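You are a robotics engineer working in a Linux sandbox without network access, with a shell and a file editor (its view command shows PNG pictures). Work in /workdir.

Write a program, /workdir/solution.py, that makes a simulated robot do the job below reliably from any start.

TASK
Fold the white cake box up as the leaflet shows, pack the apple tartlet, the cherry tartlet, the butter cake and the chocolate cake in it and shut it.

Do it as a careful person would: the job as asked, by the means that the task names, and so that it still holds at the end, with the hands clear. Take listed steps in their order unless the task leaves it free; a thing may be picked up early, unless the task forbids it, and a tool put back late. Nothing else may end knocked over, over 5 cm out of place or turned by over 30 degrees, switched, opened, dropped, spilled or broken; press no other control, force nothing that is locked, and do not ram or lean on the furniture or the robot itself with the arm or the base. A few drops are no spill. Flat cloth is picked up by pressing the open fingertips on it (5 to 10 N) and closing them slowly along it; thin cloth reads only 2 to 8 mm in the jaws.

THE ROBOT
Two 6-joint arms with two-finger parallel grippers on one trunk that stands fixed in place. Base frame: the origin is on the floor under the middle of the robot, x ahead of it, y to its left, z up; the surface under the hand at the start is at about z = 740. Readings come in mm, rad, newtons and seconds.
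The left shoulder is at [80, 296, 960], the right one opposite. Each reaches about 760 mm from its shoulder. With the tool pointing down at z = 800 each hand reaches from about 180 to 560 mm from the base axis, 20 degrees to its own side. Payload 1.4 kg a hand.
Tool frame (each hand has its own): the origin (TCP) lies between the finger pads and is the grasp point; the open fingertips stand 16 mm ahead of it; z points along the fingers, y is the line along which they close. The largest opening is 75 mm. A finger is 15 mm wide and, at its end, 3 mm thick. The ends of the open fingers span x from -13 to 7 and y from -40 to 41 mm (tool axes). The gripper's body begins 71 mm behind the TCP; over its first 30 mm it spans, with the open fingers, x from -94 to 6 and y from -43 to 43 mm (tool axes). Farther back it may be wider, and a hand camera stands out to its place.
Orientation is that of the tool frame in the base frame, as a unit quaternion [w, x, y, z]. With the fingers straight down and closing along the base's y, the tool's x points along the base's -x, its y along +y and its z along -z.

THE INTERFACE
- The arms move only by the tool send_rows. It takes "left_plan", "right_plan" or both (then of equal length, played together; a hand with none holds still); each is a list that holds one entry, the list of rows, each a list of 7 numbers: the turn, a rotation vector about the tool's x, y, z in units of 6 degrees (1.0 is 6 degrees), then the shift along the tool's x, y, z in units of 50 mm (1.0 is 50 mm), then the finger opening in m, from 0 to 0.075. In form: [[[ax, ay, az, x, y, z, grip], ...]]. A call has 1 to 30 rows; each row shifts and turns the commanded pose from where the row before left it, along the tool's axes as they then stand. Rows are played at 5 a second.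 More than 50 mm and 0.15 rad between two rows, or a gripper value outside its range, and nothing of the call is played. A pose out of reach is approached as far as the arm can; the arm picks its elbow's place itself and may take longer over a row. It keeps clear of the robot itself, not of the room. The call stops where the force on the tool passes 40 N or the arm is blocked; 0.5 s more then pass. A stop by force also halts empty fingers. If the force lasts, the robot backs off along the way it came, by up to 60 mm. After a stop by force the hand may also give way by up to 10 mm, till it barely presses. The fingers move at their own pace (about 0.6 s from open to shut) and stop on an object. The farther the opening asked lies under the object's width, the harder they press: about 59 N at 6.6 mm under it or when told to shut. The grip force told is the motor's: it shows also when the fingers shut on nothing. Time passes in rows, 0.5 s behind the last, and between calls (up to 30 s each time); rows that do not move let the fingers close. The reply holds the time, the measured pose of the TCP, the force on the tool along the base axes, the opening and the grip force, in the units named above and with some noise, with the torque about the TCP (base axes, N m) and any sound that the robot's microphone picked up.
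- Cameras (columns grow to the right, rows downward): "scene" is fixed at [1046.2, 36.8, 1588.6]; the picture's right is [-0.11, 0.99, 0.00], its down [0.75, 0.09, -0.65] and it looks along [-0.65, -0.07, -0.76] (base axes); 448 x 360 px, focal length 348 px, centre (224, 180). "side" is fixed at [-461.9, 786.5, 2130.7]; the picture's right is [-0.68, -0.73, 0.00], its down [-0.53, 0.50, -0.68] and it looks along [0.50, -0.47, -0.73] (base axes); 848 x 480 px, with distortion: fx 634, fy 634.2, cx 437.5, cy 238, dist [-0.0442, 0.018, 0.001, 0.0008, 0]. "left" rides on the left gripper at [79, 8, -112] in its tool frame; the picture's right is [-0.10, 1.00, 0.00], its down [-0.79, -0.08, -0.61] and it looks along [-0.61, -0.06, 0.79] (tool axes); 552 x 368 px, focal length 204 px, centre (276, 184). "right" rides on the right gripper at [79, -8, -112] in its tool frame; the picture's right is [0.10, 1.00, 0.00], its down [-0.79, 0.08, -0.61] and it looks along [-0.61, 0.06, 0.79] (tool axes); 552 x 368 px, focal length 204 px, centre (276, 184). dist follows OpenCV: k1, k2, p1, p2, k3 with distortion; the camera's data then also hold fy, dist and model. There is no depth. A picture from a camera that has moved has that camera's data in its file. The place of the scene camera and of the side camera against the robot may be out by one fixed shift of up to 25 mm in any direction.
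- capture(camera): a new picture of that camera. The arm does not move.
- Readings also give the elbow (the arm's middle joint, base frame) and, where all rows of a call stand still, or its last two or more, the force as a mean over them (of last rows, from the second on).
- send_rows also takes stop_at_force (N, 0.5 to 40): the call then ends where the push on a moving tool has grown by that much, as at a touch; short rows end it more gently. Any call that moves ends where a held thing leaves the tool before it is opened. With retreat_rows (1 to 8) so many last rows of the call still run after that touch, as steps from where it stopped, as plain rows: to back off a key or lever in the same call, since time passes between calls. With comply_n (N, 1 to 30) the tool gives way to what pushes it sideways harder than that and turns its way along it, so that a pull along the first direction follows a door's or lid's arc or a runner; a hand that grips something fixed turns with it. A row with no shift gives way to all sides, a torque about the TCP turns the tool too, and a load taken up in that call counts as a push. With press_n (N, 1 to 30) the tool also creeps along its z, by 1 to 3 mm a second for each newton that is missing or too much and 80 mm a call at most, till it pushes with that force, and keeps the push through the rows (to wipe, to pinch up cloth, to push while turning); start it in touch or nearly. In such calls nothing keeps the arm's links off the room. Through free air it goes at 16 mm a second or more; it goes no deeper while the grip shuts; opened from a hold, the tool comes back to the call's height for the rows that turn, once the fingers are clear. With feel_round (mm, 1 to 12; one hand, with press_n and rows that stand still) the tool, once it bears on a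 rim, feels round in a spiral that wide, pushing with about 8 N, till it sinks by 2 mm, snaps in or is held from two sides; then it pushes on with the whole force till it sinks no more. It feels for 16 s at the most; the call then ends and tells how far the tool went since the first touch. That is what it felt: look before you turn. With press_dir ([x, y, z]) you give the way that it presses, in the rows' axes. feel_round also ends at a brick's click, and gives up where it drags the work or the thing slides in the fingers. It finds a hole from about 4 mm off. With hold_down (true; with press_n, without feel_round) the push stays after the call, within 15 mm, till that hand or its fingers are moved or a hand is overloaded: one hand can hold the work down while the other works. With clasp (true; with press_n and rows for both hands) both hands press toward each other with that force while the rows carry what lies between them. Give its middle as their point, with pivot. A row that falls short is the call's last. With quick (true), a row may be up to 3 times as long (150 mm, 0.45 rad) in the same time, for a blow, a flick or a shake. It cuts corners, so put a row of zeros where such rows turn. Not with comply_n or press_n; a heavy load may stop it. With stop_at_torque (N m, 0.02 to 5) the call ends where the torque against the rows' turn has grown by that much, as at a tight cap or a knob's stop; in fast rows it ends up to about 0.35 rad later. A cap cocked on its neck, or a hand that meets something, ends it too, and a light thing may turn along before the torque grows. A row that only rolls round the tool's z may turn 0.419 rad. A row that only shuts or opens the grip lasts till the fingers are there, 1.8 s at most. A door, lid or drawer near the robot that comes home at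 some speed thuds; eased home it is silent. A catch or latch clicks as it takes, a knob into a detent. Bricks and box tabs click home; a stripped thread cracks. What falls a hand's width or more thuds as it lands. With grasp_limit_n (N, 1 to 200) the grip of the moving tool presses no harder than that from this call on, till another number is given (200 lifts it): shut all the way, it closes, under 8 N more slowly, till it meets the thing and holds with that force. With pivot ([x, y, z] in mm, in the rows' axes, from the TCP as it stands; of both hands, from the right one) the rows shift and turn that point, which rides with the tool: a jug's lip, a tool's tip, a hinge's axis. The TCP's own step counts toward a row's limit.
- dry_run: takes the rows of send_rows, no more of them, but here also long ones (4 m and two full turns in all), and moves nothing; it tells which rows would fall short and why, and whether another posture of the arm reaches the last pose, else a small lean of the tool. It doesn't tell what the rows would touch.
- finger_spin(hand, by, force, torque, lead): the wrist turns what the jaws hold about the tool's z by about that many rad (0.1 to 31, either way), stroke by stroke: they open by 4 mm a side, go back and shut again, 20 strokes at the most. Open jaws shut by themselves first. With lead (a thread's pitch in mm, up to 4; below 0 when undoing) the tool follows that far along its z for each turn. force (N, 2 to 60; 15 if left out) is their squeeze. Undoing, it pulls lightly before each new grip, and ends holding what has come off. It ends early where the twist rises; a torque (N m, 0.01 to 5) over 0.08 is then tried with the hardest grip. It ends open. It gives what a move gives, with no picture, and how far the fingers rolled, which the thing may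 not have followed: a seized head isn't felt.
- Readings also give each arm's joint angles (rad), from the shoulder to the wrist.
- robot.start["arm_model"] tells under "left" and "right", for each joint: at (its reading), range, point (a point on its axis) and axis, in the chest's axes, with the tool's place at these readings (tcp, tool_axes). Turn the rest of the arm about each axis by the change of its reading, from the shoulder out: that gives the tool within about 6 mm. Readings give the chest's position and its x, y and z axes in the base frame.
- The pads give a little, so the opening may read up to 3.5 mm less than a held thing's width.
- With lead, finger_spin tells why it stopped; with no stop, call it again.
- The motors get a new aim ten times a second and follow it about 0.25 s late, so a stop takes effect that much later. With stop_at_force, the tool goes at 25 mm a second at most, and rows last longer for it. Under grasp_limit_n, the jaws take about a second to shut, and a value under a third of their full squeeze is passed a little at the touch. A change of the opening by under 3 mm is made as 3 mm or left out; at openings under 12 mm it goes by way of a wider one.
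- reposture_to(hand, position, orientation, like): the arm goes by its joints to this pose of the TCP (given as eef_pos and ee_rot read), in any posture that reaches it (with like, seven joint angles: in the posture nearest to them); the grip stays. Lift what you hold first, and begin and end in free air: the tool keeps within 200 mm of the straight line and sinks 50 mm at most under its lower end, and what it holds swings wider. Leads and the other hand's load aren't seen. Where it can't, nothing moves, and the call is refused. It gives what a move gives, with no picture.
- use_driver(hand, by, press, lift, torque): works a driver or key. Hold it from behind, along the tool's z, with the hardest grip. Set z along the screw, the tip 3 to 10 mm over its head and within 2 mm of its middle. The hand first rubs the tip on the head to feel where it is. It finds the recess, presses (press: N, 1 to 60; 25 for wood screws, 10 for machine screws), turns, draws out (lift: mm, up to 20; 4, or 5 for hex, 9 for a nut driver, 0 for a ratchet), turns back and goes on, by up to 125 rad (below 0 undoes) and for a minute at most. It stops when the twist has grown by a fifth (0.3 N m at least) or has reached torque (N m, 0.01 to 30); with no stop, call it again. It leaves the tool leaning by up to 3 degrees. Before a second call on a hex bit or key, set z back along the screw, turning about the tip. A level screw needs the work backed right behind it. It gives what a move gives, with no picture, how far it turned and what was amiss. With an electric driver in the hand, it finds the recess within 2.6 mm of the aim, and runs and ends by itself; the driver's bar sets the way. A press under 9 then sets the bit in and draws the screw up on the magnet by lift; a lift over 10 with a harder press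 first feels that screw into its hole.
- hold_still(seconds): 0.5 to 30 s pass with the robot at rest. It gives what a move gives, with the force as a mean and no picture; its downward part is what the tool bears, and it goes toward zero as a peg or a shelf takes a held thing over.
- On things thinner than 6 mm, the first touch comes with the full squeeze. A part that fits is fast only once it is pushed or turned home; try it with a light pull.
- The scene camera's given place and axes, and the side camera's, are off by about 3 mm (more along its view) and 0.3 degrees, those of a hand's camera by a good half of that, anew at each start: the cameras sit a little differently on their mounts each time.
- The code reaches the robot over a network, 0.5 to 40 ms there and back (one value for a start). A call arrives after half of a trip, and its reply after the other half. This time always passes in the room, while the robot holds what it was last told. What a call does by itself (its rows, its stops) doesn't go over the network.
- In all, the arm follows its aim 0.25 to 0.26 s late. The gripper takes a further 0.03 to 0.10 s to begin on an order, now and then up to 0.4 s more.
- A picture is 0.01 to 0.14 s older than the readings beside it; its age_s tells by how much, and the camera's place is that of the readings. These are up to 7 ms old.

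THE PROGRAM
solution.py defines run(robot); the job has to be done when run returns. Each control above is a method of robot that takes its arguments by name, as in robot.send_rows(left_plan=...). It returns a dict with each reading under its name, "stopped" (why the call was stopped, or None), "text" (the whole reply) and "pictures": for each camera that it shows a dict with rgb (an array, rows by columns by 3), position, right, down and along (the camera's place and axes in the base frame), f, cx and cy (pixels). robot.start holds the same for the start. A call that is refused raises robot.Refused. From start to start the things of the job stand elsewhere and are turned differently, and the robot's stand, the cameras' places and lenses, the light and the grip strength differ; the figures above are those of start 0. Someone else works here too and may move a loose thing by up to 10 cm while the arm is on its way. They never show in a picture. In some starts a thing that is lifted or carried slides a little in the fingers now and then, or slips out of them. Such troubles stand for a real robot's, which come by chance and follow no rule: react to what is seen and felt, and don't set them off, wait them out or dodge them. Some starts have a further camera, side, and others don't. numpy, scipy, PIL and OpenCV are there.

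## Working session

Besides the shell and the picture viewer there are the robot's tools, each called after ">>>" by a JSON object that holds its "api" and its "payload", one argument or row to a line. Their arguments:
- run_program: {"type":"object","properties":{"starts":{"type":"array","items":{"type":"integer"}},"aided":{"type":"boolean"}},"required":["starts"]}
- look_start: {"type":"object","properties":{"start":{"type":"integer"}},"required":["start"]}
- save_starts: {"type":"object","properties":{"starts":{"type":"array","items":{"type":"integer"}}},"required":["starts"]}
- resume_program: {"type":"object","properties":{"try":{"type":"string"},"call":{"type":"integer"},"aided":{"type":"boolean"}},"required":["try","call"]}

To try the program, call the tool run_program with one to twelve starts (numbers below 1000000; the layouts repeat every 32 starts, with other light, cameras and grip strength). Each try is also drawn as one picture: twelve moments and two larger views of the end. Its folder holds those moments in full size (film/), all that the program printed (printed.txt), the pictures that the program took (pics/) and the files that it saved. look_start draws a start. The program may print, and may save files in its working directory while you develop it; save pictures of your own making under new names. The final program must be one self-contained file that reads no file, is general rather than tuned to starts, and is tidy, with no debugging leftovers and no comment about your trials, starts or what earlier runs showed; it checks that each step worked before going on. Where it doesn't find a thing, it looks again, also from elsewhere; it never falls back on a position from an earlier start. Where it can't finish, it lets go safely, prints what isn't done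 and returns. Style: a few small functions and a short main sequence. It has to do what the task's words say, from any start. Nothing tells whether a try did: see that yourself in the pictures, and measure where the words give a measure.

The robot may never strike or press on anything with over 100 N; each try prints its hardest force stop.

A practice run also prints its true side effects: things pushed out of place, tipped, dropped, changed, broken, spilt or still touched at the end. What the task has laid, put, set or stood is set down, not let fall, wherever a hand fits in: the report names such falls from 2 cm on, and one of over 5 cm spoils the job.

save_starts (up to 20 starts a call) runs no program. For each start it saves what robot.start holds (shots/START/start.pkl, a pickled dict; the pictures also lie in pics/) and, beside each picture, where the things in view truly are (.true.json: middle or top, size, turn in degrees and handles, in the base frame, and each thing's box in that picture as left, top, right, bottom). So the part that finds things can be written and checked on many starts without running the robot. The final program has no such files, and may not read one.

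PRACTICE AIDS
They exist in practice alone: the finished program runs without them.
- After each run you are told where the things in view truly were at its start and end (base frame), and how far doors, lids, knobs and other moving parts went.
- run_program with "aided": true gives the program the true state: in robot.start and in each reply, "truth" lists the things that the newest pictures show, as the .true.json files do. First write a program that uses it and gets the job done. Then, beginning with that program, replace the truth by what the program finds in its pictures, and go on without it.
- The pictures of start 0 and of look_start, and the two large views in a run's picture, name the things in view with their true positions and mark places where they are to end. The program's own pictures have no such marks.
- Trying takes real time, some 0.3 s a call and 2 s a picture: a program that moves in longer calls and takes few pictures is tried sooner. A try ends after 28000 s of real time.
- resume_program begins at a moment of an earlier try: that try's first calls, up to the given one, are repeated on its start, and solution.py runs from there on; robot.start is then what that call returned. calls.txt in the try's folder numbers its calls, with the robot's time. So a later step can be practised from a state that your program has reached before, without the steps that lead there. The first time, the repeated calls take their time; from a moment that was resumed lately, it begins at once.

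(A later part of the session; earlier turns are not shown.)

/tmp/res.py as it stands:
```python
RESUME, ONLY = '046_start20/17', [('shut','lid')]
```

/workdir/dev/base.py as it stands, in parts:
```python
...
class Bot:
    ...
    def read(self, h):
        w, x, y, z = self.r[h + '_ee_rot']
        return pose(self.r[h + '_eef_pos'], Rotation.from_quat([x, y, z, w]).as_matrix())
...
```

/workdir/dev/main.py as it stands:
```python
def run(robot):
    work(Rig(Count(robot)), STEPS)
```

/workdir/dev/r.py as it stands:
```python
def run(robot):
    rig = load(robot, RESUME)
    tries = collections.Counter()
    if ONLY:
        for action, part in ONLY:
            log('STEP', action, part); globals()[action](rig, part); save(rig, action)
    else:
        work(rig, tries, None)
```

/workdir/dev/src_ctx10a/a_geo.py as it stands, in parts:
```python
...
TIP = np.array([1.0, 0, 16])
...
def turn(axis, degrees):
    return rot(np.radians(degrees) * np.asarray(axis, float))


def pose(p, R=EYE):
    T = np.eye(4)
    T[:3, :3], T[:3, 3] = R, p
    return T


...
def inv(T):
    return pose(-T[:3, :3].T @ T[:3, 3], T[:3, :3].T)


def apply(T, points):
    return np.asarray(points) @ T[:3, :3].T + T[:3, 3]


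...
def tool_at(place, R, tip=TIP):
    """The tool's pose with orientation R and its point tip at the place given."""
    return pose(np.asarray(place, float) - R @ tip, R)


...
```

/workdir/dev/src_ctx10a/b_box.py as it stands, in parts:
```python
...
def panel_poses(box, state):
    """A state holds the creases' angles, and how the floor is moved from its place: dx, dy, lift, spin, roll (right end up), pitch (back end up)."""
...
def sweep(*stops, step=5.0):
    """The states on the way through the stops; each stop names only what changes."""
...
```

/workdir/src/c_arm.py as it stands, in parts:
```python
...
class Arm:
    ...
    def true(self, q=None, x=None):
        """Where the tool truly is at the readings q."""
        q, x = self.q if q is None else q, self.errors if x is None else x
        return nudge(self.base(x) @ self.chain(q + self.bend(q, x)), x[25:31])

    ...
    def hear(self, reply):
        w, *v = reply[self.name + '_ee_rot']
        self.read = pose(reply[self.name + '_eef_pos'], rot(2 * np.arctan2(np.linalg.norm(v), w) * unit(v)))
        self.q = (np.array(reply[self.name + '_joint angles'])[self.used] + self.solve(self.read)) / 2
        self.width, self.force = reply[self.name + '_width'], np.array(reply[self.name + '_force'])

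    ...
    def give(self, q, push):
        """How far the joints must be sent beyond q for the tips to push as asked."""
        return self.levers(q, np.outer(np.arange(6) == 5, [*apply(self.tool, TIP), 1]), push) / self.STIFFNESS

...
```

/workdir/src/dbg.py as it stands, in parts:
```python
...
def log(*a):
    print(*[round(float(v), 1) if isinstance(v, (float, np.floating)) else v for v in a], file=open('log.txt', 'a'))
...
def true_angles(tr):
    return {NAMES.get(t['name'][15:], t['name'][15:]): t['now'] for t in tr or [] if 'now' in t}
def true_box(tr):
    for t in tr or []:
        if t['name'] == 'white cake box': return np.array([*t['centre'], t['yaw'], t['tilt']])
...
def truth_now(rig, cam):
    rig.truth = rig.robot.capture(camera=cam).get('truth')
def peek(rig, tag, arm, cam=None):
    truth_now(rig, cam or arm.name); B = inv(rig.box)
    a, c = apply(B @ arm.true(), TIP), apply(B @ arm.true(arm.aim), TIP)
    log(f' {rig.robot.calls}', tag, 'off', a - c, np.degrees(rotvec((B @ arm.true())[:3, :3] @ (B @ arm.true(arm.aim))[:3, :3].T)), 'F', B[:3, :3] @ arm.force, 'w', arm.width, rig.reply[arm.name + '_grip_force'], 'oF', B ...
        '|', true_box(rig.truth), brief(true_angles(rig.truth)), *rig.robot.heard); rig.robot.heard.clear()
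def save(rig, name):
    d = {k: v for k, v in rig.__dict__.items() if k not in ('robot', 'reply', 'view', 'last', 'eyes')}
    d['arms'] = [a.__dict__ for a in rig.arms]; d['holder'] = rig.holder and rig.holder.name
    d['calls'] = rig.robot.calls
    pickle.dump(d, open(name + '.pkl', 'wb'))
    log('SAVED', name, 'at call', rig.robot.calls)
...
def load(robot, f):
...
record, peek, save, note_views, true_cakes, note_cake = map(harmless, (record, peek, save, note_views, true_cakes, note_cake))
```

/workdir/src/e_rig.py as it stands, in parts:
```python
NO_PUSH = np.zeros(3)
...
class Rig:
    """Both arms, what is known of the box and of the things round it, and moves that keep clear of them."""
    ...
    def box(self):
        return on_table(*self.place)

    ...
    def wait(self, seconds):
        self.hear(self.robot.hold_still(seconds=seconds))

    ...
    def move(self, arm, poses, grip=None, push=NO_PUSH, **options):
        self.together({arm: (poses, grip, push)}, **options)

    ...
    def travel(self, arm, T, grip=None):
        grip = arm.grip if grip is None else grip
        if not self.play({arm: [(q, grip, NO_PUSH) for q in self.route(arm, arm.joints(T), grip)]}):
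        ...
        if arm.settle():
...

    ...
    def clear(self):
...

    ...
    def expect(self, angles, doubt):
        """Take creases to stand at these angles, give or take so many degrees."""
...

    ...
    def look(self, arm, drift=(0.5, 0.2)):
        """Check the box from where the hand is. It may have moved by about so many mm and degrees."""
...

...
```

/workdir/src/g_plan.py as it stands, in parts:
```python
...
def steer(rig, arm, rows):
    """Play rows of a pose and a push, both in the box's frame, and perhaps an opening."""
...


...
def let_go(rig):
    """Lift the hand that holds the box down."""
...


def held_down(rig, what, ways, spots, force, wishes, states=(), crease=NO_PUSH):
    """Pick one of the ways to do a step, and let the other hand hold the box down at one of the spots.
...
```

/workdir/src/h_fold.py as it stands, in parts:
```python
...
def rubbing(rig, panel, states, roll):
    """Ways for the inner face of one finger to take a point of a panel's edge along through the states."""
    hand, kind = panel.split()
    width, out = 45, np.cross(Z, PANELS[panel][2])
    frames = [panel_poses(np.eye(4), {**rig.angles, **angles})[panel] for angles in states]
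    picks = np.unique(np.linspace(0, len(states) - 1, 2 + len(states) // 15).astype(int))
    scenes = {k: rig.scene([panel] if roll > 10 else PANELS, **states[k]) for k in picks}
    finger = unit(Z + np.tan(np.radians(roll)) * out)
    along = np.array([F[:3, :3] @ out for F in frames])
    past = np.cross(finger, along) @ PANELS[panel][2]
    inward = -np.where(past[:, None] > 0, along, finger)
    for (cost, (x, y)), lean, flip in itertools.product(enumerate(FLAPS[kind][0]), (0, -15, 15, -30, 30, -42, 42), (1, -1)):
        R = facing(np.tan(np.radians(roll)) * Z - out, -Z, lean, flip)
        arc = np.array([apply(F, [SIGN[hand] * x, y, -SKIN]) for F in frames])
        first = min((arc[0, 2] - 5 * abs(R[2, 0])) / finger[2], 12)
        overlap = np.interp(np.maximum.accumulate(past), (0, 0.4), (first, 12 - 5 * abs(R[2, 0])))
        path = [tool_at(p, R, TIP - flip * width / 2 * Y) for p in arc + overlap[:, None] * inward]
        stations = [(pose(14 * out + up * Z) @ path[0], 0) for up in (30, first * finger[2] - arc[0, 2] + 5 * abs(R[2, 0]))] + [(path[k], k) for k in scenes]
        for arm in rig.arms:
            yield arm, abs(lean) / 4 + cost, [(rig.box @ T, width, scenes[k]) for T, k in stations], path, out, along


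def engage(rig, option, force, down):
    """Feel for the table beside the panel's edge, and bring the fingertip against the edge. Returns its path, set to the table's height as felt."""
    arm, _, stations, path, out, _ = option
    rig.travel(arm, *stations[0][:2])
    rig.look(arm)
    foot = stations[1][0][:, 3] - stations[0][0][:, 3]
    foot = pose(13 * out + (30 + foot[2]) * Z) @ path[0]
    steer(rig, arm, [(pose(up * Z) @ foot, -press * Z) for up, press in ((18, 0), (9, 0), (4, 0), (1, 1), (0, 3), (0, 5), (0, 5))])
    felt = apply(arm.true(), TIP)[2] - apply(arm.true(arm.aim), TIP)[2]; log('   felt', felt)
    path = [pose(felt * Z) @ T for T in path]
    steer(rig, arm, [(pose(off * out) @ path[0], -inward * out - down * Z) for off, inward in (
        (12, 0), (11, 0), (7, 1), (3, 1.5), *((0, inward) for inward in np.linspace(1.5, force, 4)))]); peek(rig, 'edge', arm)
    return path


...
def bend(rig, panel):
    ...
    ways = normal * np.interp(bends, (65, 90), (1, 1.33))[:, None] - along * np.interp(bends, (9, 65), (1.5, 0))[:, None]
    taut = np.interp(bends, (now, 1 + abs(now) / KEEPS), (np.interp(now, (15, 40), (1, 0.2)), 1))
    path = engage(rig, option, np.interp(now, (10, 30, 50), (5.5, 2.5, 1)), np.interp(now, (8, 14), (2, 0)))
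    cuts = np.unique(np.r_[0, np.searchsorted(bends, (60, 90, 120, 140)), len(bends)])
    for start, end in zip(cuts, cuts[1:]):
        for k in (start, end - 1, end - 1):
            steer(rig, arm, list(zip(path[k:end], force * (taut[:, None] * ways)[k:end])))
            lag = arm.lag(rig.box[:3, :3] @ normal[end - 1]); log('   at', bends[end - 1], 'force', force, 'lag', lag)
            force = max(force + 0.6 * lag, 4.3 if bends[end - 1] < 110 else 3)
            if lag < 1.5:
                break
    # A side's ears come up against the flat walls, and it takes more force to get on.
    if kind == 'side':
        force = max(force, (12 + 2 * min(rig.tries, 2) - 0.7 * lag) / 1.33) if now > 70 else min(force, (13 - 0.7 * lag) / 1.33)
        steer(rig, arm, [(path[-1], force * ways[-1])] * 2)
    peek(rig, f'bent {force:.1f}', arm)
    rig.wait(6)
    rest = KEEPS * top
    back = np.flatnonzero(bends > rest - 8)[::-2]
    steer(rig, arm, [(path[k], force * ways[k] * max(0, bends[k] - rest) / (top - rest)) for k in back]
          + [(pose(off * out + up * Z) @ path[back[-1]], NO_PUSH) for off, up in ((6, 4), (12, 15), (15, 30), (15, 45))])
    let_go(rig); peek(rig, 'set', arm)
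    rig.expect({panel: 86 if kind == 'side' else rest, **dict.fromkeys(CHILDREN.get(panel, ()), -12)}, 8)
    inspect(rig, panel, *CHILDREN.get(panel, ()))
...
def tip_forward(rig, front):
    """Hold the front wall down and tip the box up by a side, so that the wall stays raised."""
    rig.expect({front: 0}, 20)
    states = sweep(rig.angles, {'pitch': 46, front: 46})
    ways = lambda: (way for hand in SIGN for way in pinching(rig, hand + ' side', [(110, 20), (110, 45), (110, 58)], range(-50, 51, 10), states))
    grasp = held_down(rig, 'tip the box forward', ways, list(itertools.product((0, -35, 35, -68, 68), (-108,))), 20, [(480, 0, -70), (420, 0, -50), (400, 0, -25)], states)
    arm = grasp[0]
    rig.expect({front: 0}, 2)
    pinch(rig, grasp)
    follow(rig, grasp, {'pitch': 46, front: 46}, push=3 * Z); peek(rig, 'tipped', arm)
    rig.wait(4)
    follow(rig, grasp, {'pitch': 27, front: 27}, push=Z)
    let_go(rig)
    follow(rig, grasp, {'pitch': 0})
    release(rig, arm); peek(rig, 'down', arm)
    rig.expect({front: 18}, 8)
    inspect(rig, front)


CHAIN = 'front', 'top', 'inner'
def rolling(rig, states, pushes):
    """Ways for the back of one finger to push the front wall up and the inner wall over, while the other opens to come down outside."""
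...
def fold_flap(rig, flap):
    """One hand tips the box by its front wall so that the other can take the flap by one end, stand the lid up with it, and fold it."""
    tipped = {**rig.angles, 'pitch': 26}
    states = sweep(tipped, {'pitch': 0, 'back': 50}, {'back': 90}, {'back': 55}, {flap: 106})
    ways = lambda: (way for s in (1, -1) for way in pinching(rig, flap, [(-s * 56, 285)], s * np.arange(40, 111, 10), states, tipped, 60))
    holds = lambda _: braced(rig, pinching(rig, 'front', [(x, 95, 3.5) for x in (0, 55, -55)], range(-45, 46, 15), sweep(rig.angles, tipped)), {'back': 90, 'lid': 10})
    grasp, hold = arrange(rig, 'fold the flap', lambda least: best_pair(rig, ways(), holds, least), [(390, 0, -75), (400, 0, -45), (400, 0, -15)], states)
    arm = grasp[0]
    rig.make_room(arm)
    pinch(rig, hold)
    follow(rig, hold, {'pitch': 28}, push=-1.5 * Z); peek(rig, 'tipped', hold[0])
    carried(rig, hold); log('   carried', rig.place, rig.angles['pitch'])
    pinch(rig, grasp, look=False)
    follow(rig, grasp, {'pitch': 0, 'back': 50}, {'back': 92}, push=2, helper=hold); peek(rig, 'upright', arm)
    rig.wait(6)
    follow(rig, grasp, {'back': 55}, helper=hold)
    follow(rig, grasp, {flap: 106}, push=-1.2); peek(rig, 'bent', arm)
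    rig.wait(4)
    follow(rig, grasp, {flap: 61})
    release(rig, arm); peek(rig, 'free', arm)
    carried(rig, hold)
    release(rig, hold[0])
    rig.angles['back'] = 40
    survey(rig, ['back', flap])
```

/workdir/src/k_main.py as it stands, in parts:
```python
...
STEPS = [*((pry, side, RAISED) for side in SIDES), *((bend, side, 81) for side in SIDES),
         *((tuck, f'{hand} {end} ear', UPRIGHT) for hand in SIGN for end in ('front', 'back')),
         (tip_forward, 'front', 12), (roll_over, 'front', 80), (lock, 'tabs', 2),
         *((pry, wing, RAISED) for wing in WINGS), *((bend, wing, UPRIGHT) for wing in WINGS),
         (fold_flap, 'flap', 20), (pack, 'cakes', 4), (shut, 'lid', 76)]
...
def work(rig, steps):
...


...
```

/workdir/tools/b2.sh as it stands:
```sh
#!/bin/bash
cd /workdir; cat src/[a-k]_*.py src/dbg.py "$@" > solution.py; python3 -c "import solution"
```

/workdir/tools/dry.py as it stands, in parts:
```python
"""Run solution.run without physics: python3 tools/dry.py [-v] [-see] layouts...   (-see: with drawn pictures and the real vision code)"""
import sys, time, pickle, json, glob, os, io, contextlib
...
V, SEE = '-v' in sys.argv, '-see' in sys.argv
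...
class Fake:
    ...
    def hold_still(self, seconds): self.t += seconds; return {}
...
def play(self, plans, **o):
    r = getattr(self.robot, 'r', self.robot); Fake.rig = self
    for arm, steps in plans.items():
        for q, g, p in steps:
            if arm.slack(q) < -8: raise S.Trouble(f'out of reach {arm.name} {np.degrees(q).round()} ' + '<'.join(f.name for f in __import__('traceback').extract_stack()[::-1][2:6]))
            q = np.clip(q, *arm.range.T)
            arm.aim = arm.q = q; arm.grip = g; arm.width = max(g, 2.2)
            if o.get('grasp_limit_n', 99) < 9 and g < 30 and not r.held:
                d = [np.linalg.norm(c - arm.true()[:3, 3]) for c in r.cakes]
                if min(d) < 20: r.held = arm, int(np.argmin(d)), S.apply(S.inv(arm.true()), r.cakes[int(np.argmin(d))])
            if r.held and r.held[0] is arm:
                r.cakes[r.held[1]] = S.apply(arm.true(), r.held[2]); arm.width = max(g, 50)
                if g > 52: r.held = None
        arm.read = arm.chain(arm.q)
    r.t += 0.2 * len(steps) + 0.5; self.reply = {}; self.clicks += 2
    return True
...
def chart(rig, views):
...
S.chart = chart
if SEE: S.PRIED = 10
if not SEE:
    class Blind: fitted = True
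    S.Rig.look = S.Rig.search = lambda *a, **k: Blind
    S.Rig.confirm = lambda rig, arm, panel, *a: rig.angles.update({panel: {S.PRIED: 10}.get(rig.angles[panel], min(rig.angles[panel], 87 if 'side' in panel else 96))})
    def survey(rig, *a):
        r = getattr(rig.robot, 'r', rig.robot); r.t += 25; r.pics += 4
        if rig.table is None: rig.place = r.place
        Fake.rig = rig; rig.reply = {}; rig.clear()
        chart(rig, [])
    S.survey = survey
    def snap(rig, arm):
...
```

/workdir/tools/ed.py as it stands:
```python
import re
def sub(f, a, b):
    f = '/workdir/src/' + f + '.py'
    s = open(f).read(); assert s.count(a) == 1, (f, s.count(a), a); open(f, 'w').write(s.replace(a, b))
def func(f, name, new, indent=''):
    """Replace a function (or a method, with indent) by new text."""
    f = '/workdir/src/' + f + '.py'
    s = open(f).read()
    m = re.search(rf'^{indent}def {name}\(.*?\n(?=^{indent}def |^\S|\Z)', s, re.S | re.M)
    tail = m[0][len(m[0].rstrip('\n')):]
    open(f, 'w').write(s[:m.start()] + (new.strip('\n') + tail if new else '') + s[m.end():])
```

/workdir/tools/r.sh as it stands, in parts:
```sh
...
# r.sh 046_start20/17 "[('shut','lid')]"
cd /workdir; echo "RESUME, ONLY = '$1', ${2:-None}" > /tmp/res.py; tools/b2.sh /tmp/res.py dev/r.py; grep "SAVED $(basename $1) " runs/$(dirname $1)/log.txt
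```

```bash
cd /workdir && cat > /tmp/e2.py <<'E'
import sys; sys.path.insert(0,'tools')
from ed import *
sub('h_fold', """        path = [tool_at(p, R, TIP - flip * width / 2 * Y) for p in arc + overlap[:, None] * inward]
        stations = [(pose(14 * out + up * Z) @ path[0], 0) for up in (30, first * finger[2] - arc[0, 2] + 5 * abs(R[2, 0]))] + [(path[k], k) for k in scenes]
""", """        tips = arc + overlap[:, None] * inward
        foot, *path = (tool_at(tip, R, TIP - flip * width / 2 * Y) for tip in [[*(tips[0] + 13 * out)[:2], 5 * abs(R[2, 0])], *tips])
        stations = [(pose(14 * out + 30 * Z) @ path[0], 0), (foot, 0)] + [(path[k], k) for k in scenes]
""")
sub('h_fold', "for T, k in stations], path, out, along", "for T, k in stations], foot, path, out, along")
sub('h_fold', "arm, _, stations, path, out, _ = option", "arm, _, stations, foot, path, out, _ = option")
sub('h_fold', """    foot = stations[1][0][:, 3] - stations[0][0][:, 3]
    foot = pose(13 * out + (30 + foot[2]) * Z) @ path[0]
""", "")
sub('h_fold', """            force = max(force + 0.6 * lag, 4.3 if bends[end - 1] < 110 else 3)
            if lag < 1.5:
                break
    # A side's ears come up against the flat walls, and it takes more force to get on.
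    if kind == 'side':
        force = max(force, (12 + 2 * min(rig.tries, 2) - 0.7 * lag) / 1.33) if now > 70 else min(force, (13 - 0.7 * lag) / 1.33)
        steer(rig, arm, [(path[-1], force * ways[-1])] * 2)
""", """            # At the end a side's ears come up against the flat walls, and how far it gets depends on the force.
            jammed = kind == 'side' and end == len(bends)
            force = ((12 if now < 70 else 15) - lag) / 1.33 if jammed else max(force + 0.6 * lag, 4.3 if bends[end - 1] < 110 else 3)
            if lag < 1.5 and not jammed:
                break
""")
sub('h_fold', """    rig.expect({front: 0}, 20)
    states = sweep(rig.angles, {'pitch': 46, front: 46})""", """    states = sweep({**rig.angles, front: 0}, {'pitch': 46, front: 46})""")
sub('h_fold', "range(-50, 51, 10), states))\n    grasp = held_down(rig, 'tip", "range(-50, 51, 10), states, states[0]))\n    grasp = held_down(rig, 'tip")
sub('h_fold', "    rig.angles['back'] = 40\n", "    rig.expect({'back': 40}, 8)\n")
open('dev/r.py','w').write('''def run(robot):
    rig = load(robot, RESUME)
    if isinstance(ONLY, list):
        for action, part in ONLY:
            log('STEP', action, part); globals()[action](rig, part); save(rig, action)
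    else:
        work(rig, STEPS[ONLY or 0:])
''')
s=open('tools/dry.py').read()
s=s.replace("if SEE: S.PRIED = 10\n","""real_inspect = S.inspect
def inspect(rig, *loose):
    a = rig.angles[loose[0]]
    rig.angles[loose[0]] = 10 if a == 5 else min(a, 96)
    if 'ear' in loose[-1]: rig.angles.update(dict.fromkeys(loose[1:], EAR))
    real_inspect(rig, *loose)
S.inspect = inspect
EAR = float(os.environ.get('EAR', -12))
""")
s=s.replace("""    S.Rig.look = S.Rig.search = lambda *a, **k: Blind
    S.Rig.confirm = lambda rig, arm, panel, *a: rig.angles.update({panel: {S.PRIED: 10}.get(rig.angles[panel], min(rig.angles[panel], 87 if 'side' in panel else 96))})
""","""    S.Rig.look = lambda *a, **k: Blind
    def search(rig, arm, loose, *a): rig.doubt.update(dict.fromkeys(loose, 1)); return Blind
    S.Rig.search = search
""")
s=s.replace("        chart(rig, [])\n","        chart(rig, []); rig.lost = False\n")
s=s.replace("arm.aim = arm.q = q;","arm.aim = arm.q = q; arm.beyond = q + arm.give(q, p);")
open('tools/dry.py','w').write(s)
s=open('tools/R').read()
s=s.replace("num = l.split()[1]","num = l.split()[1]")
open('tools/R','w').write(s)
E
python3 /tmp/e2.py && tools/b2.sh dev/main.py && (timeout 900 python3 tools/dry.py > /tmp/dry.txt 2>&1; cut -c1-170 /tmp/dry.txt)
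```

```text
0: ok sim 1258s cpu 14s moves 6
1: ok sim 1212s cpu 16s moves 6
2: ok sim 1196s cpu 18s moves 8
3: ok sim 1182s cpu 15s moves 5
4: ok sim 1279s cpu 17s moves 9
5: ok sim 1170s cpu 15s moves 7
6: ok sim 1159s cpu 18s moves 6
7: ok sim 1218s cpu 18s moves 7
8: ok sim 1170s cpu 15s moves 6
9: ok sim 1154s cpu 17s moves 6
10: ok sim 1169s cpu 16s moves 5
11: ok sim 1163s cpu 11s moves 3
12: TROUBLE no way to move the box @17 after move [360. -0. -90.] [ 380. 0. -160.] @17 at [ 380.   -0. -160.] sim 865s cpu 17s moves 6
13: ok sim 1221s cpu 17s moves 7
14: ok sim 1172s cpu 27s moves 6
15: ok sim 1215s cpu 25s moves 9
16: ok sim 1181s cpu 14s moves 4
17: ok sim 1179s cpu 17s moves 6
18: ok sim 1205s cpu 16s moves 6
19: ok sim 1135s cpu 16s moves 5
20: ok sim 1140s cpu 15s moves 6
21: ok sim 1220s cpu 15s moves 6
22: TROUBLE no way to move the box @4 after move [420. -25. 40.] [440. -50. 30.] @4 at [440. -50.  30.] sim 271s cpu 4s moves 3
23: ok sim 1126s cpu 12s moves 5
24: ok sim 1171s cpu 14s moves 5
25: ok sim 1202s cpu 16s moves 5
26: ok sim 1075s cpu 12s moves 7
27: ok sim 1177s cpu 17s moves 6
28: ok sim 1199s cpu 14s moves 4
29: ok sim 1190s cpu 21s moves 6
30: ok sim 1213s cpu 22s moves 8
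31: ok sim 1248s cpu 20s moves 10
```

```bash
cd /workdir && grep -B0 -A1 -E "^STEP (roll_over|tip_forward)" runs/048_start{4,7,13}/log.txt | grep -v "^--" | cut -c1-70; cat > dev/x.py <<'E'
def roll_over(rig, _):
    stops = (rig.angles['front'], 0, 0), (rig.angles['front'] + 18, 7, 6), (90, 7, 6), (90, 90, 10), (90, 90, 25)
    states = sweep(*(dict(zip(CHAIN, stop)) for stop in stops), step=3.5)
    frames = [panel_poses(np.eye(4), state)['inner'] for state in states]
    total = np.array([sum(state.values()) for state in states])
    forces = np.interp(total, (total[0], total[0] + 25, 103, 115, 190, 195), (0, 2.6, 2.2, 4.6, 5.4, 7))
    pushes = [force * F[:3, 2] - F[:3, 1] * np.interp(a, (55, 85), (-force, 0)) for force, F, a in zip(forces, frames, total)]
    spots = list(itertools.product((-40, -20, 0, 20, 40), (20, 42)))
    arm, _, stations, path, home, widths = held_down(rig, 'roll the front wall over', lambda: rolling(rig, states, pushes), spots, 17, [(400, -30, -45), (400, 0, -25)], crease=X)
    log('home', home[:3, 3], 'holder', apply(inv(rig.box) @ rig.holder.true(), TIP))
    rig.travel(arm, *stations[0][:2])
    rig.look(arm); peek(rig, 'behind', arm)
    rows = [(pose([0, y, z]) @ path[0], NO_PUSH, 12) for y, z in ((-14, 24), (-14, 12), (-14, 0), (-10, 0), (-5, 0))]
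    steer(rig, arm, rows + list(zip(path, pushes, widths))); peek(rig, 'rolled', arm)
    top, rig.clicks = path[-1][2, 3] - home[2, 3], 0
    steer(rig, arm, [(pose([0, 13, top]) @ home, [0, 1, -8], 36)] * 2
          + [(pose([0, 13, up]) @ home, [0, 2, -9], 36) for up in np.linspace(top, H, 12)] + [(pose([0, 13, H]) @ home, [0, 2, -3], 36)]); peek(rig, 'down', arm)
    ending(rig, arm, home)
    rig.expect(dict.fromkeys(CHAIN, 90), 1)
    steer(rig, arm, [(pose(up * Z) @ home, NO_PUSH, 24) for up in (0, 0, 10, 25, 40, 55, 68)])
    let_go(rig); peek(rig, f'standing {rig.clicks}', arm)
E
cat > /tmp/v.py <<'E'
H = 10
def ending(rig, arm, home):
    at = lambda y, z: rig.box @ pose([0, y, z]) @ home
    B = rig.box[:3, :3]
    for w in (28, 20, 16, 13):
        rig.move(arm, [at((w - 10) / 2, H)] * 2, w, B @ [0, 1, -1]); peek(rig, f'w{w}', arm)
    rig.move(arm, [at(0, H)] * 3, 0, B @ [0, 0, -1], grasp_limit_n=10); peek(rig, 'light', arm)
    rig.wait(2); peek(rig, 'waited', arm)
    for f in (4, 8, 14):
        rig.move(arm, [at(0, 0)] * 3, 0, -f * Z); peek(rig, f'pull{f}', arm)
    rig.move(arm, [at(0, 0)] * 3, 0, grasp_limit_n=200); peek(rig, 'hard', arm)
E
cat > tools/x.sh <<'E'
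#!/bin/bash
cd /workdir; echo "RESUME, ONLY = '$1', ${2:-None}" > /tmp/res.py; tools/b2.sh /tmp/res.py dev/x.py /tmp/v.py dev/r.py; grep "SAVED $(basename $1) " runs/$(dirname $1)/log.txt
E
chmod +x tools/x.sh; tools/x.sh 048_start4/10 "[('roll_over','front')]"
```

```text
runs/048_start4/log.txt:STEP tip_forward front 449.1
runs/048_start4/log.txt-SAVED 09 at call 207
runs/048_start4/log.txt:STEP roll_over front 497.8
runs/048_start4/log.txt-SAVED 10 at call 237
runs/048_start7/log.txt:STEP tip_forward front 565.9
runs/048_start7/log.txt-SAVED 11 at call 254
runs/048_start7/log.txt:STEP roll_over front 615.4
runs/048_start7/log.txt-SAVED 12 at call 283
runs/048_start13/log.txt:STEP tip_forward front 412.8
runs/048_start13/log.txt-SAVED 09 at call 192
runs/048_start13/log.txt:STEP roll_over front 492.9
runs/048_start13/log.txt-SAVED 10 at call 229
runs/048_start13/log.txt:STEP roll_over front 664.6
runs/048_start13/log.txt-SAVED 16 at call 316
runs/048_start13/log.txt:STEP roll_over front 724.0
runs/048_start13/log.txt-SAVED 17 at call 343
SAVED 10 at call 237
```

>>> {"api": "resume_program", "payload": {
  "try": "048_start4",
  "call": 237,
  "aided": true
}}

```text
start 4: the program ran to its end; ended at 568 s after 49 calls; force stops 0; side effects: none; picture: runs/049_start4/film.png
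truly, at the start (base frame, mm): white cake box middle [468.0, 69.0, 741.0], turned 95.0 degrees; apple tartlet middle [266.0, 327.0, 757.0], turned -82.0 degrees; white cake box inside top [467.0, 69.0, 743.0], turned 95.0 degrees; cherry tartlet middle [351.0, 339.0, 757.0], turned -42.0 degrees; butter cake middle [337.0, -260.0, 757.0], turned -126.0 degrees; chocolate cake middle [299.0, -338.0, 757.0], turned -86.0 degrees; white cake box left lid wing middle [285.0, -48.0, 741.0], turned to 0.0 degrees (shut 90.0, open 0.0); white cake box left back ear middle [382.0, -49.0, 741.0], turned to 0.0 degrees (shut 90.0, open 0.0); white cake box right lid wing middle [267.0, 151.0, 741.0], turned to 0.0 degrees (shut 90.0, open 0.0); white cake box right back ear middle [362.0, 170.0, 741.0], turned to 0.0 degrees (shut 90.0, open 0.0); white cake box lid middle [279.0, 52.0, 741.0], turned to 0.0 degrees (shut 90.0, open 0.0); white cake box back wall middle [371.0, 60.0, 741.0], turned to -0.0 degrees (shut 90.0, open 0.0); white cake box left side middle [478.0, -40.0, 741.0], turned to 0.0 degrees (shut 90.0, open 0.0); white cake box lid flap middle [191.0, 44.0, 741.0], turned to 0.0 degrees (shut 90.0, open 0.0); white cake box right side middle [458.0, 179.0, 741.0], turned to 0.0 degrees (shut 90.0, open 0.0); cake board middle [318.0, -299.0, 744.0], turned 154.0 degrees
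truly, at the end (base frame, mm): white cake box middle [387.0, -20.0, 742.0], turned -41.0 degrees; apple tartlet middle [266.0, 327.0, 757.0], turned -82.0 degrees; white cake box inside top [388.0, -19.0, 743.0], turned -41.0 degrees; cherry tartlet middle [351.0, 339.0, 757.0], turned -42.0 degrees; butter cake middle [337.0, -260.0, 757.0], turned -126.0 degrees; chocolate cake middle [299.0, -338.0, 757.0], turned -86.0 degrees; white cake box wall top middle [340.0, -74.0, 789.0], turned to 77.4 degrees (shut 90.0, open 0.0); white cake box inner wall middle [343.0, -71.0, 767.0], turned to 101.5 degrees (shut 90.0, open 0.0); white cake box front wall middle [338.0, -76.0, 765.0], turned to 89.5 degrees (shut 90.0, open 0.0); white cake box right front ear middle [384.0, -111.0, 766.0], turned to 89.6 degrees (shut 90.0, open 0.0); white cake box left front ear middle [296.0, -36.0, 766.0], turned to 89.6 degrees (shut 90.0, open 0.0); white cake box right back ear middle [478.0, -7.0, 766.0], turned to 92.0 degrees (shut 90.0, open 0.0); white cake box right side middle [452.0, -77.0, 765.0], turned to 88.6 degrees (shut 90.0, open 0.0); white cake box left back ear middle [387.0, 74.0, 766.0], turned to 88.4 degrees (shut 90.0, open 0.0); white cake box left side middle [321.0, 37.0, 765.0], turned to 88.6 degrees (shut 90.0, open 0.0); white cake box back wall middle [451.0, 54.0, 742.0], turned to -0.2 degrees (shut 90.0, open 0.0)
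truly, parts that move: white cake box left lid wing turns from 90 (shut) to 0 (open) degrees: 0 at the start, 0 to 3.6 on the way, 1.2 at the end; white cake box left back ear turns from 90 (shut) to 0 (open) degrees: 0 at the start, -12.4 to 150.9 on the way, 88.4 at the end; white cake box right lid wing turns from 90 (shut) to 0 (open) degrees: 0 at the start, 0 to 1.3 on the way, 1.2 at the end; white cake box right back ear turns from 90 (shut) to 0 (open) degrees: 0 at the start, -27.9 to 156.7 on the way, 92 at the end; white cake box lid turns from 90 (shut) to 0 (open) degrees: 0 at the start, -0.1 to 2.1 on the way, -0 at the end; white cake box back wall turns from 90 (shut) to 0 (open) degrees: -0 at the start, -1.8 to 12.9 on the way, -0.2 at the end; white cake box left side turns from 90 (shut) to 0 (open) degrees: 0 at the start, 0 to 140.4 on the way, 88.6 at the end; white cake box lid flap turns from 90 (shut) to 0 (open) degrees: 0 at the start, 0 to 0.2 on the way, 0.2 at the end
```

```bash
cd /workdir && cat > tools/X <<'E'
#!/bin/bash
cat /workdir/runs/$(ls /workdir/runs | tail -1)/log.txt | grep -v -E "^  look|pinched|moved" | sed -E 's/[lr]be=[-0-9.]+ //g; s/ \[[^]]*\] F / F /' | /workdir/tools/F ${1:-200}
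E
chmod +x tools/X; tools/X
```

```text
STEP roll_over front
plan move [418 -3 310.] [400 -25 -40.]
plan roll the front wall over ('right', 3.8) ('left', (4.9))
home [3.2 -70.5 20.5] holder [-3.7 42.1 4.4]
 255 behind off [2.1 -0.4 -0.3] F [0.2 -0.2 0.4] w 12.2 0.0 | [387 -25 741 -40 0.] fro=19.5 lfe=90.6 ls=81.0 rfe=86.0 rs=86.0
 258 rolled off [6.1 0.6 -5.3] F [-0.6 0.8 4.5] w 47.8 1.0 | [387 -25 741 -40 0.] fro=86.7 inn=29.6 lfe=89.9 ls=90.2 rfe=89.4 rs=89.8 top=92.1
STOP stopped in row 12 (right hand): the held thing left the tool; the commanded pose is now the measured one
 261 down off [2.9 -1.1 -5.5] F [-0 -1.3 0.7] w 35.0 2.7 | [386 -26 741 -40 0.] fro=90.4 inn=47.3 lfe=90.9 ls=90.3 rfe=90.4 rs=90.3 top=97.7
STOP stopped in row 2 (right hand): the held thing left the tool; the commanded pose is now the measured one
 264 w28 off [0.4 2.3 -0.5] F [1 0.5 0.2] w 28.2 1.3 | [387 -22 741 -41 0.] fro=88.5 inn=58.3 lfe=89.5 ls=89.6 rfe=89.5 rs=89.6 top=93.9
 266 w20 off [0.5 7.8 0 ] F [1.1 0.9 0.1] w 21.1 15.1 | [390 -18 742 -41 0.] fro=88.7 inn=66.2 lfe=89.5 ls=89.6 rfe=89.5 rs=89.9 top=93.7
 268 w16 off [1.6 9.2 3.4] F [-0.5 -0.2 1.3] w 17.8 20.9 | [390 -18 743 -41 2.] fro=88.6 inn=81.3 lfe=89.5 ls=89.1 rfe=89.5 rs=89.3 top=83.7
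 270 w13 off [0.8 10.1 3.8] F [1.2 1.4 1.7] w 15.8 28.1 | [391 -18 744 -41 2.] fro=88.7 inn=89.5 lfe=89.5 ls=89.0 rfe=89.5 rs=89.1 top=78.5
 272 light off [0.3 8.4 2.2] F [0.1 1.5 0.8] w 16.0 10.5 | [389 -19 743 -41 1.] fro=88.7 inn=89.9 lfe=89.5 ls=89.0 rfe=89.5 rs=89.1 top=78.2
 274 waited off [0.3 8.2 2.1] F [1 1.2 0.1] w 15.8 10.5 | [389 -19 743 -41 1.] fro=88.7 inn=90.4 lfe=89.5 ls=88.9 rfe=89.5 rs=89.1 top=77.9
 276 pull4 off [0.7 8.5 9.5] F [0.6 -0 9.3] w 15.8 10.0 | [389 -19 742 -41 0.] fro=88.7 inn=90.6 lfe=89.5 ls=88.9 rfe=89.5 rs=89.1 top=77.7
 278 pull8 off [1.3 7.9 9.3] F [-0.7 -1.1 15 ] w 15.8 10.0 | [389 -19 741 -41 0.] fro=88.8 inn=90.8 lfe=89.5 ls=88.9 rfe=89.5 rs=89.1 top=77.7
 280 pull14 off [1.1 7.9 8.1] F [-0.7 -0.9 19.1] w 16.0 11.3 | [389 -19 741 -41 0.] fro=88.8 inn=91.0 lfe=89.5 ls=88.9 rfe=89.5 rs=89.1 top=77.6
 282 hard off [1.3 5.7 7.9] F [0.5 -0.8 4.6] w 8.6 49.2 | [389 -17 743 -41 1.] fro=89.8 inn=106.1 lfe=89.6 ls=88.5 rfe=89.6 rs=88.5 top=74.2
 286 standing 0 off [0.7 0.5 0.7] F [-0.7 -0.2 -0.4] w 23.7 0.2 | [387 -20 742 -41 0.] fro=89.5 inn=101.5 lfe=89.6 ls=88.6 rfe=89.6 rs=88.6 top=77.4
```

```bash
cd /workdir && cat > /tmp/raw.py <<'E'
def run(robot):
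    rig = load(robot, '048_start4/10'); rig.robot.calls = 249
    rig.reply = robot.hold_still(seconds=0.5); rig.hear(rig.reply); arm = rig.arms[0]
    B = turn(Z, -50); R = arm.read[:3, :3]
    def rows(steps, **o):
        rig.reply = rig.robot.send_rows(right_plan=[[[0, 0, 0, *map(float, R.T @ B @ [0, dy, dz] / 50), w / 1000] for dy, dz, w in steps]], **o); rig.hear(rig.reply)
        if rig.reply['stopped']: log('STOP', rig.reply['stopped'])
    def see(tag):
        truth_now(rig, 'right'); a = true_angles(rig.truth)
        f, t, i = np.radians([a['front'], a['front'] + a['top'], a['front'] + a['top'] + a['inner']])
        log(tag, 'w', arm.width, rig.reply['right_grip_force'], 'Fz', arm.force[2], 'tipz', arm.read[2, 3], [a[k] for k in CHAIN], 'tab', np.array([-74 - 47 * np.cos(f) - 7 * np.cos(t) - 46.5 * np.cos(i), 1.5 + 47 * np.sin(f) + 7 * np.sin(t) + 46.5 * np.sin(i)]), true_box(rig.truth)[-1], *rig.robot.heard); rig.robot.heard.clear()
    see('down')
    variant(rows, see, rig)
E
cat > /tmp/v.py <<'E'
def variant(rows, see, rig):
    rows([(-2, 4, 32)] + [(-2, 0, w) for w in (28, 24, 20, 16)] + [(-2, 0, 12), (-1, 0, 8), (0, 0, 4)] + [(0, 0, 0)] * 3); see('squeezed')
    rig.wait(1); see('waited')
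    for L in (30, 20, 14, 10, 7, 5):
        rows([(0, 0, 0)] * 4, grasp_limit_n=L); see(f'limit {L}')
    rows([(0, 0, 24)] * 3, grasp_limit_n=200); see('open')
E
tools/b2.sh /tmp/raw.py /tmp/v.py
```

```text
(no output)
```

>>> {"api": "resume_program", "payload": {
  "try": "048_start4",
  "call": 249,
  "aided": true
}}

```text
start 4: the program ran to its end; ended at 544 s after 20 calls; force stops 0; side effects: cake box is still touched; cake box front is still touched; picture: runs/050_start4/film.png
truly, at the start (base frame, mm): white cake box middle [468.0, 69.0, 741.0], turned 95.0 degrees; apple tartlet middle [266.0, 327.0, 757.0], turned -82.0 degrees; white cake box inside top [467.0, 69.0, 743.0], turned 95.0 degrees; cherry tartlet middle [351.0, 339.0, 757.0], turned -42.0 degrees; butter cake middle [337.0, -260.0, 757.0], turned -126.0 degrees; chocolate cake middle [299.0, -338.0, 757.0], turned -86.0 degrees; white cake box left lid wing middle [285.0, -48.0, 741.0], turned to 0.0 degrees (shut 90.0, open 0.0); white cake box left back ear middle [382.0, -49.0, 741.0], turned to 0.0 degrees (shut 90.0, open 0.0); white cake box right lid wing middle [267.0, 151.0, 741.0], turned to 0.0 degrees (shut 90.0, open 0.0); white cake box right back ear middle [362.0, 170.0, 741.0], turned to 0.0 degrees (shut 90.0, open 0.0); white cake box lid middle [279.0, 52.0, 741.0], turned to 0.0 degrees (shut 90.0, open 0.0); white cake box back wall middle [371.0, 60.0, 741.0], turned to -0.0 degrees (shut 90.0, open 0.0); white cake box left side middle [478.0, -40.0, 741.0], turned to 0.0 degrees (shut 90.0, open 0.0); white cake box lid flap middle [191.0, 44.0, 741.0], turned to 0.0 degrees (shut 90.0, open 0.0); white cake box right side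 middle [458.0, 179.0, 741.0], turned to 0.0 degrees (shut 90.0, open 0.0); cake board middle [318.0, -299.0, 744.0], turned 154.0 degrees
truly, at the end (base frame, mm): white cake box middle [403.0, -5.0, 741.0], turned -50.0 degrees; apple tartlet middle [266.0, 327.0, 757.0], turned -82.0 degrees; white cake box inside top [405.0, -4.0, 743.0], turned -50.0 degrees; cherry tartlet middle [351.0, 339.0, 757.0], turned -42.0 degrees; butter cake middle [337.0, -260.0, 757.0], turned -126.0 degrees; chocolate cake middle [299.0, -338.0, 757.0], turned -86.0 degrees; white cake box right front ear middle [387.0, -95.0, 766.0], turned to 89.6 degrees (shut 90.0, open 0.0); white cake box inner wall middle [352.0, -48.0, 768.0], turned to 108.4 degrees (shut 90.0, open 0.0); white cake box front wall middle [347.0, -53.0, 765.0], turned to 89.7 degrees (shut 90.0, open 0.0); white cake box right back ear middle [496.0, -6.0, 766.0], turned to 92.3 degrees (shut 90.0, open 0.0); white cake box back wall middle [478.0, 58.0, 742.0], turned to 0.0 degrees (shut 90.0, open 0.0); white cake box wall top middle [349.0, -51.0, 790.0], turned to 69.7 degrees (shut 90.0, open 0.0); white cake box right side middle [460.0, -71.0, 765.0], turned to 88.4 degrees (shut 90.0, open 0.0); white cake box left back ear middle [419.0, 88.0, 766.0], turned to 88.7 degrees (shut 90.0, open 0.0); white cake box left front ear middle [312.0, -6.0, 766.0], turned to 89.6 degrees (shut 90.0, open 0.0); white cake box left side middle [347.0, 62.0, 765.0], turned to 88.4 degrees (shut 90.0, open 0.0)
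truly, parts that move: white cake box left lid wing turns from 90 (shut) to 0 (open) degrees: 0 at the start, 0 to 1.2 on the way, 1.2 at the end; white cake box left back ear turns from 90 (shut) to 0 (open) degrees: 0 at the start, 0 to 88.8 on the way, 88.7 at the end; white cake box right lid wing turns from 90 (shut) to 0 (open) degrees: 0 at the start, 0 to 1.2 on the way, 1.2 at the end; white cake box right back ear turns from 90 (shut) to 0 (open) degrees: 0 at the start, 0 to 92.4 on the way, 92.3 at the end; white cake box lid turns from 90 (shut) to 0 (open) degrees: 0 at the start, 0 to 0 on the way, -0 at the end; white cake box back wall turns from 90 (shut) to 0 (open) degrees: -0 at the start, -0.1 to -0 on the way, 0 at the end; white cake box left side turns from 90 (shut) to 0 (open) degrees: 0 at the start, 0 to 91.1 on the way, 88.4 at the end; white cake box lid flap turns from 90 (shut) to 0 (open) degrees: 0 at the start, 0 to 0 on the way, 0 at the end
```

```bash
cd /workdir && tools/X
```

```text
down w 36.5 3.3 Fz 4.5 tipz 757.8 [90.5, 97.6, 47.8] tab [-40.6 9 ] 0.0
squeezed w 8.6 31.5 Fz 3.5 tipz 757.9 [90.3, 71.5, 108.7] tab [-67.5 4.2] 0.0
waited w 8.6 31.5 Fz 3.6 tipz 757.8 [90.3, 71.5, 108.7] tab [-67.5 4.2] 0.0
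limit 30 w 8.6 32.1 Fz 3.5 tipz 757.8 [90.3, 71.5, 108.7] tab [-67.5 4.2] 0.0
limit 20 w 8.6 31.2 Fz 3.2 tipz 757.8 [90.3, 71.5, 108.7] tab [-67.5 4.2] 0.0
limit 14 w 8.6 31.9 Fz 3.3 tipz 757.8 [90.3, 71.5, 108.7] tab [-67.5 4.2] 0.0
limit 10 w 8.6 31.7 Fz 4.3 tipz 757.8 [90.3, 71.5, 108.7] tab [-67.5 4.2] 0.0
limit 7 w 8.6 31.3 Fz 4.3 tipz 757.8 [90.3, 71.5, 108.7] tab [-67.5 4.2] 0.0
limit 5 w 8.6 32.5 Fz 3.9 tipz 757.8 [90.3, 71.5, 108.7] tab [-67.5 4.2] 0.0
open w 23.7 0.1 Fz 1.8 tipz 756.9 [89.7, 69.7, 108.4] tab [-65.9 4.5] 0.0
```

```bash
cd /workdir && cat > /tmp/v.py <<'E'
def variant(rows, see, rig):
    rows([(-2, 4, 32)] + [(-2, 0, w) for w in (28, 24, 20, 16)] + [(-2, 0, 12), (-1, 0, 8), (0, 0, 4)] + [(0, 0, 0)] * 3); see('squeezed')
    for w in (6, 0, 7, 0, 8, 0, 9, 0, 10, 0, 11, 0, 12, 0, 13):
        rows([(0, 0, w)] * 3); see(f'cmd {w}')
    rows([(0, 0, 24)] * 3, grasp_limit_n=200); see('open')
E
tools/b2.sh /tmp/raw.py /tmp/v.py
```

```text
(no output)
```

>>> {"api": "resume_program", "payload": {
  "try": "048_start4",
  "call": 249,
  "aided": true
}}

```text
start 4: the program ran to its end; ended at 564 s after 36 calls; force stops 0; side effects: cake box is still touched; picture: runs/051_start4/film.png
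truly, at the start (base frame, mm): white cake box middle [468.0, 69.0, 741.0], turned 95.0 degrees; apple tartlet middle [266.0, 327.0, 757.0], turned -82.0 degrees; white cake box inside top [467.0, 69.0, 743.0], turned 95.0 degrees; cherry tartlet middle [351.0, 339.0, 757.0], turned -42.0 degrees; butter cake middle [337.0, -260.0, 757.0], turned -126.0 degrees; chocolate cake middle [299.0, -338.0, 757.0], turned -86.0 degrees; white cake box left lid wing middle [285.0, -48.0, 741.0], turned to 0.0 degrees (shut 90.0, open 0.0); white cake box left back ear middle [382.0, -49.0, 741.0], turned to 0.0 degrees (shut 90.0, open 0.0); white cake box right lid wing middle [267.0, 151.0, 741.0], turned to 0.0 degrees (shut 90.0, open 0.0); white cake box right back ear middle [362.0, 170.0, 741.0], turned to 0.0 degrees (shut 90.0, open 0.0); white cake box lid middle [279.0, 52.0, 741.0], turned to 0.0 degrees (shut 90.0, open 0.0); white cake box back wall middle [371.0, 60.0, 741.0], turned to -0.0 degrees (shut 90.0, open 0.0); white cake box left side middle [478.0, -40.0, 741.0], turned to 0.0 degrees (shut 90.0, open 0.0); white cake box lid flap middle [191.0, 44.0, 741.0], turned to 0.0 degrees (shut 90.0, open 0.0); white cake box right side middle [458.0, 179.0, 741.0], turned to 0.0 degrees (shut 90.0, open 0.0); cake board middle [318.0, -299.0, 744.0], turned 154.0 degrees
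truly, at the end (base frame, mm): white cake box middle [404.0, -4.0, 741.0], turned -50.0 degrees; apple tartlet middle [266.0, 327.0, 757.0], turned -82.0 degrees; white cake box inside top [406.0, -3.0, 743.0], turned -50.0 degrees; cherry tartlet middle [351.0, 339.0, 757.0], turned -42.0 degrees; butter cake middle [337.0, -260.0, 757.0], turned -126.0 degrees; chocolate cake middle [299.0, -338.0, 757.0], turned -86.0 degrees; white cake box front wall middle [348.0, -52.0, 765.0], turned to 89.6 degrees (shut 90.0, open 0.0); white cake box inner wall middle [353.0, -48.0, 767.0], turned to 103.8 degrees (shut 90.0, open 0.0); white cake box right back ear middle [497.0, -5.0, 766.0], turned to 92.2 degrees (shut 90.0, open 0.0); white cake box back wall middle [479.0, 59.0, 742.0], turned to 0.0 degrees (shut 90.0, open 0.0); white cake box wall top middle [350.0, -50.0, 789.0], turned to 75.1 degrees (shut 90.0, open 0.0); white cake box left back ear middle [419.0, 88.0, 766.0], turned to 88.6 degrees (shut 90.0, open 0.0); white cake box right side middle [461.0, -71.0, 765.0], turned to 88.5 degrees (shut 90.0, open 0.0); white cake box left side middle [348.0, 62.0, 765.0], turned to 88.5 degrees (shut 90.0, open 0.0); white cake box lid middle [549.0, 119.0, 742.0], turned to -0.0 degrees (shut 90.0, open 0.0); white cake box right lid wing middle [616.0, 45.0, 742.0], turned to 1.2 degrees (shut 90.0, open 0.0)
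truly, parts that move: white cake box left lid wing turns from 90 (shut) to 0 (open) degrees: 0 at the start, 0 to 0 on the way, 0 at the end; white cake box left back ear turns from 90 (shut) to 0 (open) degrees: 0 at the start, 0 to 88.8 on the way, 88.6 at the end; white cake box right lid wing turns from 90 (shut) to 0 (open) degrees: 0 at the start, 0 to 1.2 on the way, 1.2 at the end; white cake box right back ear turns from 90 (shut) to 0 (open) degrees: 0 at the start, 0 to 92.4 on the way, 92.2 at the end; white cake box lid turns from 90 (shut) to 0 (open) degrees: 0 at the start, 0 to 0 on the way, -0 at the end; white cake box back wall turns from 90 (shut) to 0 (open) degrees: -0 at the start, -0 to -0 on the way, 0 at the end; white cake box left side turns from 90 (shut) to 0 (open) degrees: 0 at the start, 0 to 90.2 on the way, 88.5 at the end; white cake box lid flap turns from 90 (shut) to 0 (open) degrees: 0 at the start, 0 to 0 on the way, 0 at the end
```

```bash
cd /workdir && tools/X
```

```text
down w 36.5 2.9 Fz 4.9 tipz 757.6 [90.5, 97.6, 47.8] tab [-40.6 9 ] 0.0
squeezed w 8.8 25.3 Fz 3.3 tipz 757.9 [90.2, 71.2, 108.9] tab [-67.4 4.2] 0.0
cmd 6 w 8.6 35.1 Fz 3.8 tipz 757.9 [90.2, 71.2, 109.0] tab [-67.5 4.2] 0.0
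cmd 0 w 8.6 35.3 Fz 3.5 tipz 757.9 [90.2, 71.2, 109.0] tab [-67.5 4.2] 0.0
cmd 7 w 8.6 35.3 Fz 3.1 tipz 757.9 [90.2, 71.2, 109.0] tab [-67.5 4.2] 0.0
cmd 0 w 8.6 35.0 Fz 3.5 tipz 757.9 [90.2, 71.2, 109.0] tab [-67.5 4.2] 0.0
cmd 8 w 8.6 35.2 Fz 3.3 tipz 757.9 [90.2, 71.2, 109.0] tab [-67.5 4.2] 0.0
cmd 0 w 8.6 35.4 Fz 2.8 tipz 757.9 [90.2, 71.2, 109.0] tab [-67.5 4.2] 0.0
cmd 9 w 8.5 50.8 Fz 3.8 tipz 757.8 [90.2, 71.8, 108.4] tab [-67.5 4.2] 0.0
cmd 0 w 8.5 49.8 Fz 3.7 tipz 757.8 [90.2, 71.8, 108.4] tab [-67.5 4.2] 0.0
cmd 10 w 10.6 7.9 Fz 4.0 tipz 757.5 [89.9, 69.4, 108.8] tab [-66 4.5] 0.0
cmd 0 w 8.6 37.3 Fz 3.9 tipz 757.6 [90.2, 71.0, 109.2] tab [-67.5 4.3] 0.0
cmd 11 w 11.0 2.0 Fz 3.2 tipz 757.4 [89.8, 69.7, 108.5] tab [-66 4.5] 0.0
cmd 0 w 8.3 49.9 Fz 2.7 tipz 757.5 [90.1, 70.2, 110.0] tab [-67.6 4.4] 0.0
cmd 12 w 12.6 0.7 Fz 1.9 tipz 757.3 [89.7, 72.5, 106.3] tab [-66.4 4.2] 0.0
cmd 0 w 8.5 50.0 Fz 3.0 tipz 757.3 [90.0, 74.2, 106.2] tab [-67.6 3.9] 0.0
cmd 13 w 12.6 1.0 Fz 2.2 tipz 757.2 [89.6, 74.8, 104.0] tab [-66.3 3.9] 0.0
open w 23.5 0.1 Fz 1.9 tipz 757.3 [89.6, 75.1, 103.8] tab [-66.4 3.9] 0.0
```

```bash
cd /workdir && cat > /tmp/v.py <<'E'
def variant(rows, see, rig):
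    rows([(-2, 4, 32)] + [(-2, 0, w) for w in (28, 24, 20, 16)] + [(-2, 0, 12), (-1, 0, 8), (0, 0, 4)] + [(0, 0, 0)] * 3); see('squeezed')
    for k in range(2):
        rows([(0, 0, 13)] * 2 + [(0, 10, 13)] * 2 + [(0, 0, 13)]); see('up')
        rows([(0, 0, 0)] * 3); see('clamp')
        rows([(0, -10, 0)] * 5); see('preload')
        rows([(0, 0, 10)] * 3); see('ease')
        rows([(0, 10, 10)] * 3); see('relax')
    rows([(0, 0, 24)] * 3, grasp_limit_n=200); see('open')
E
tools/b2.sh /tmp/raw.py /tmp/v.py
```

```text
(no output)
```

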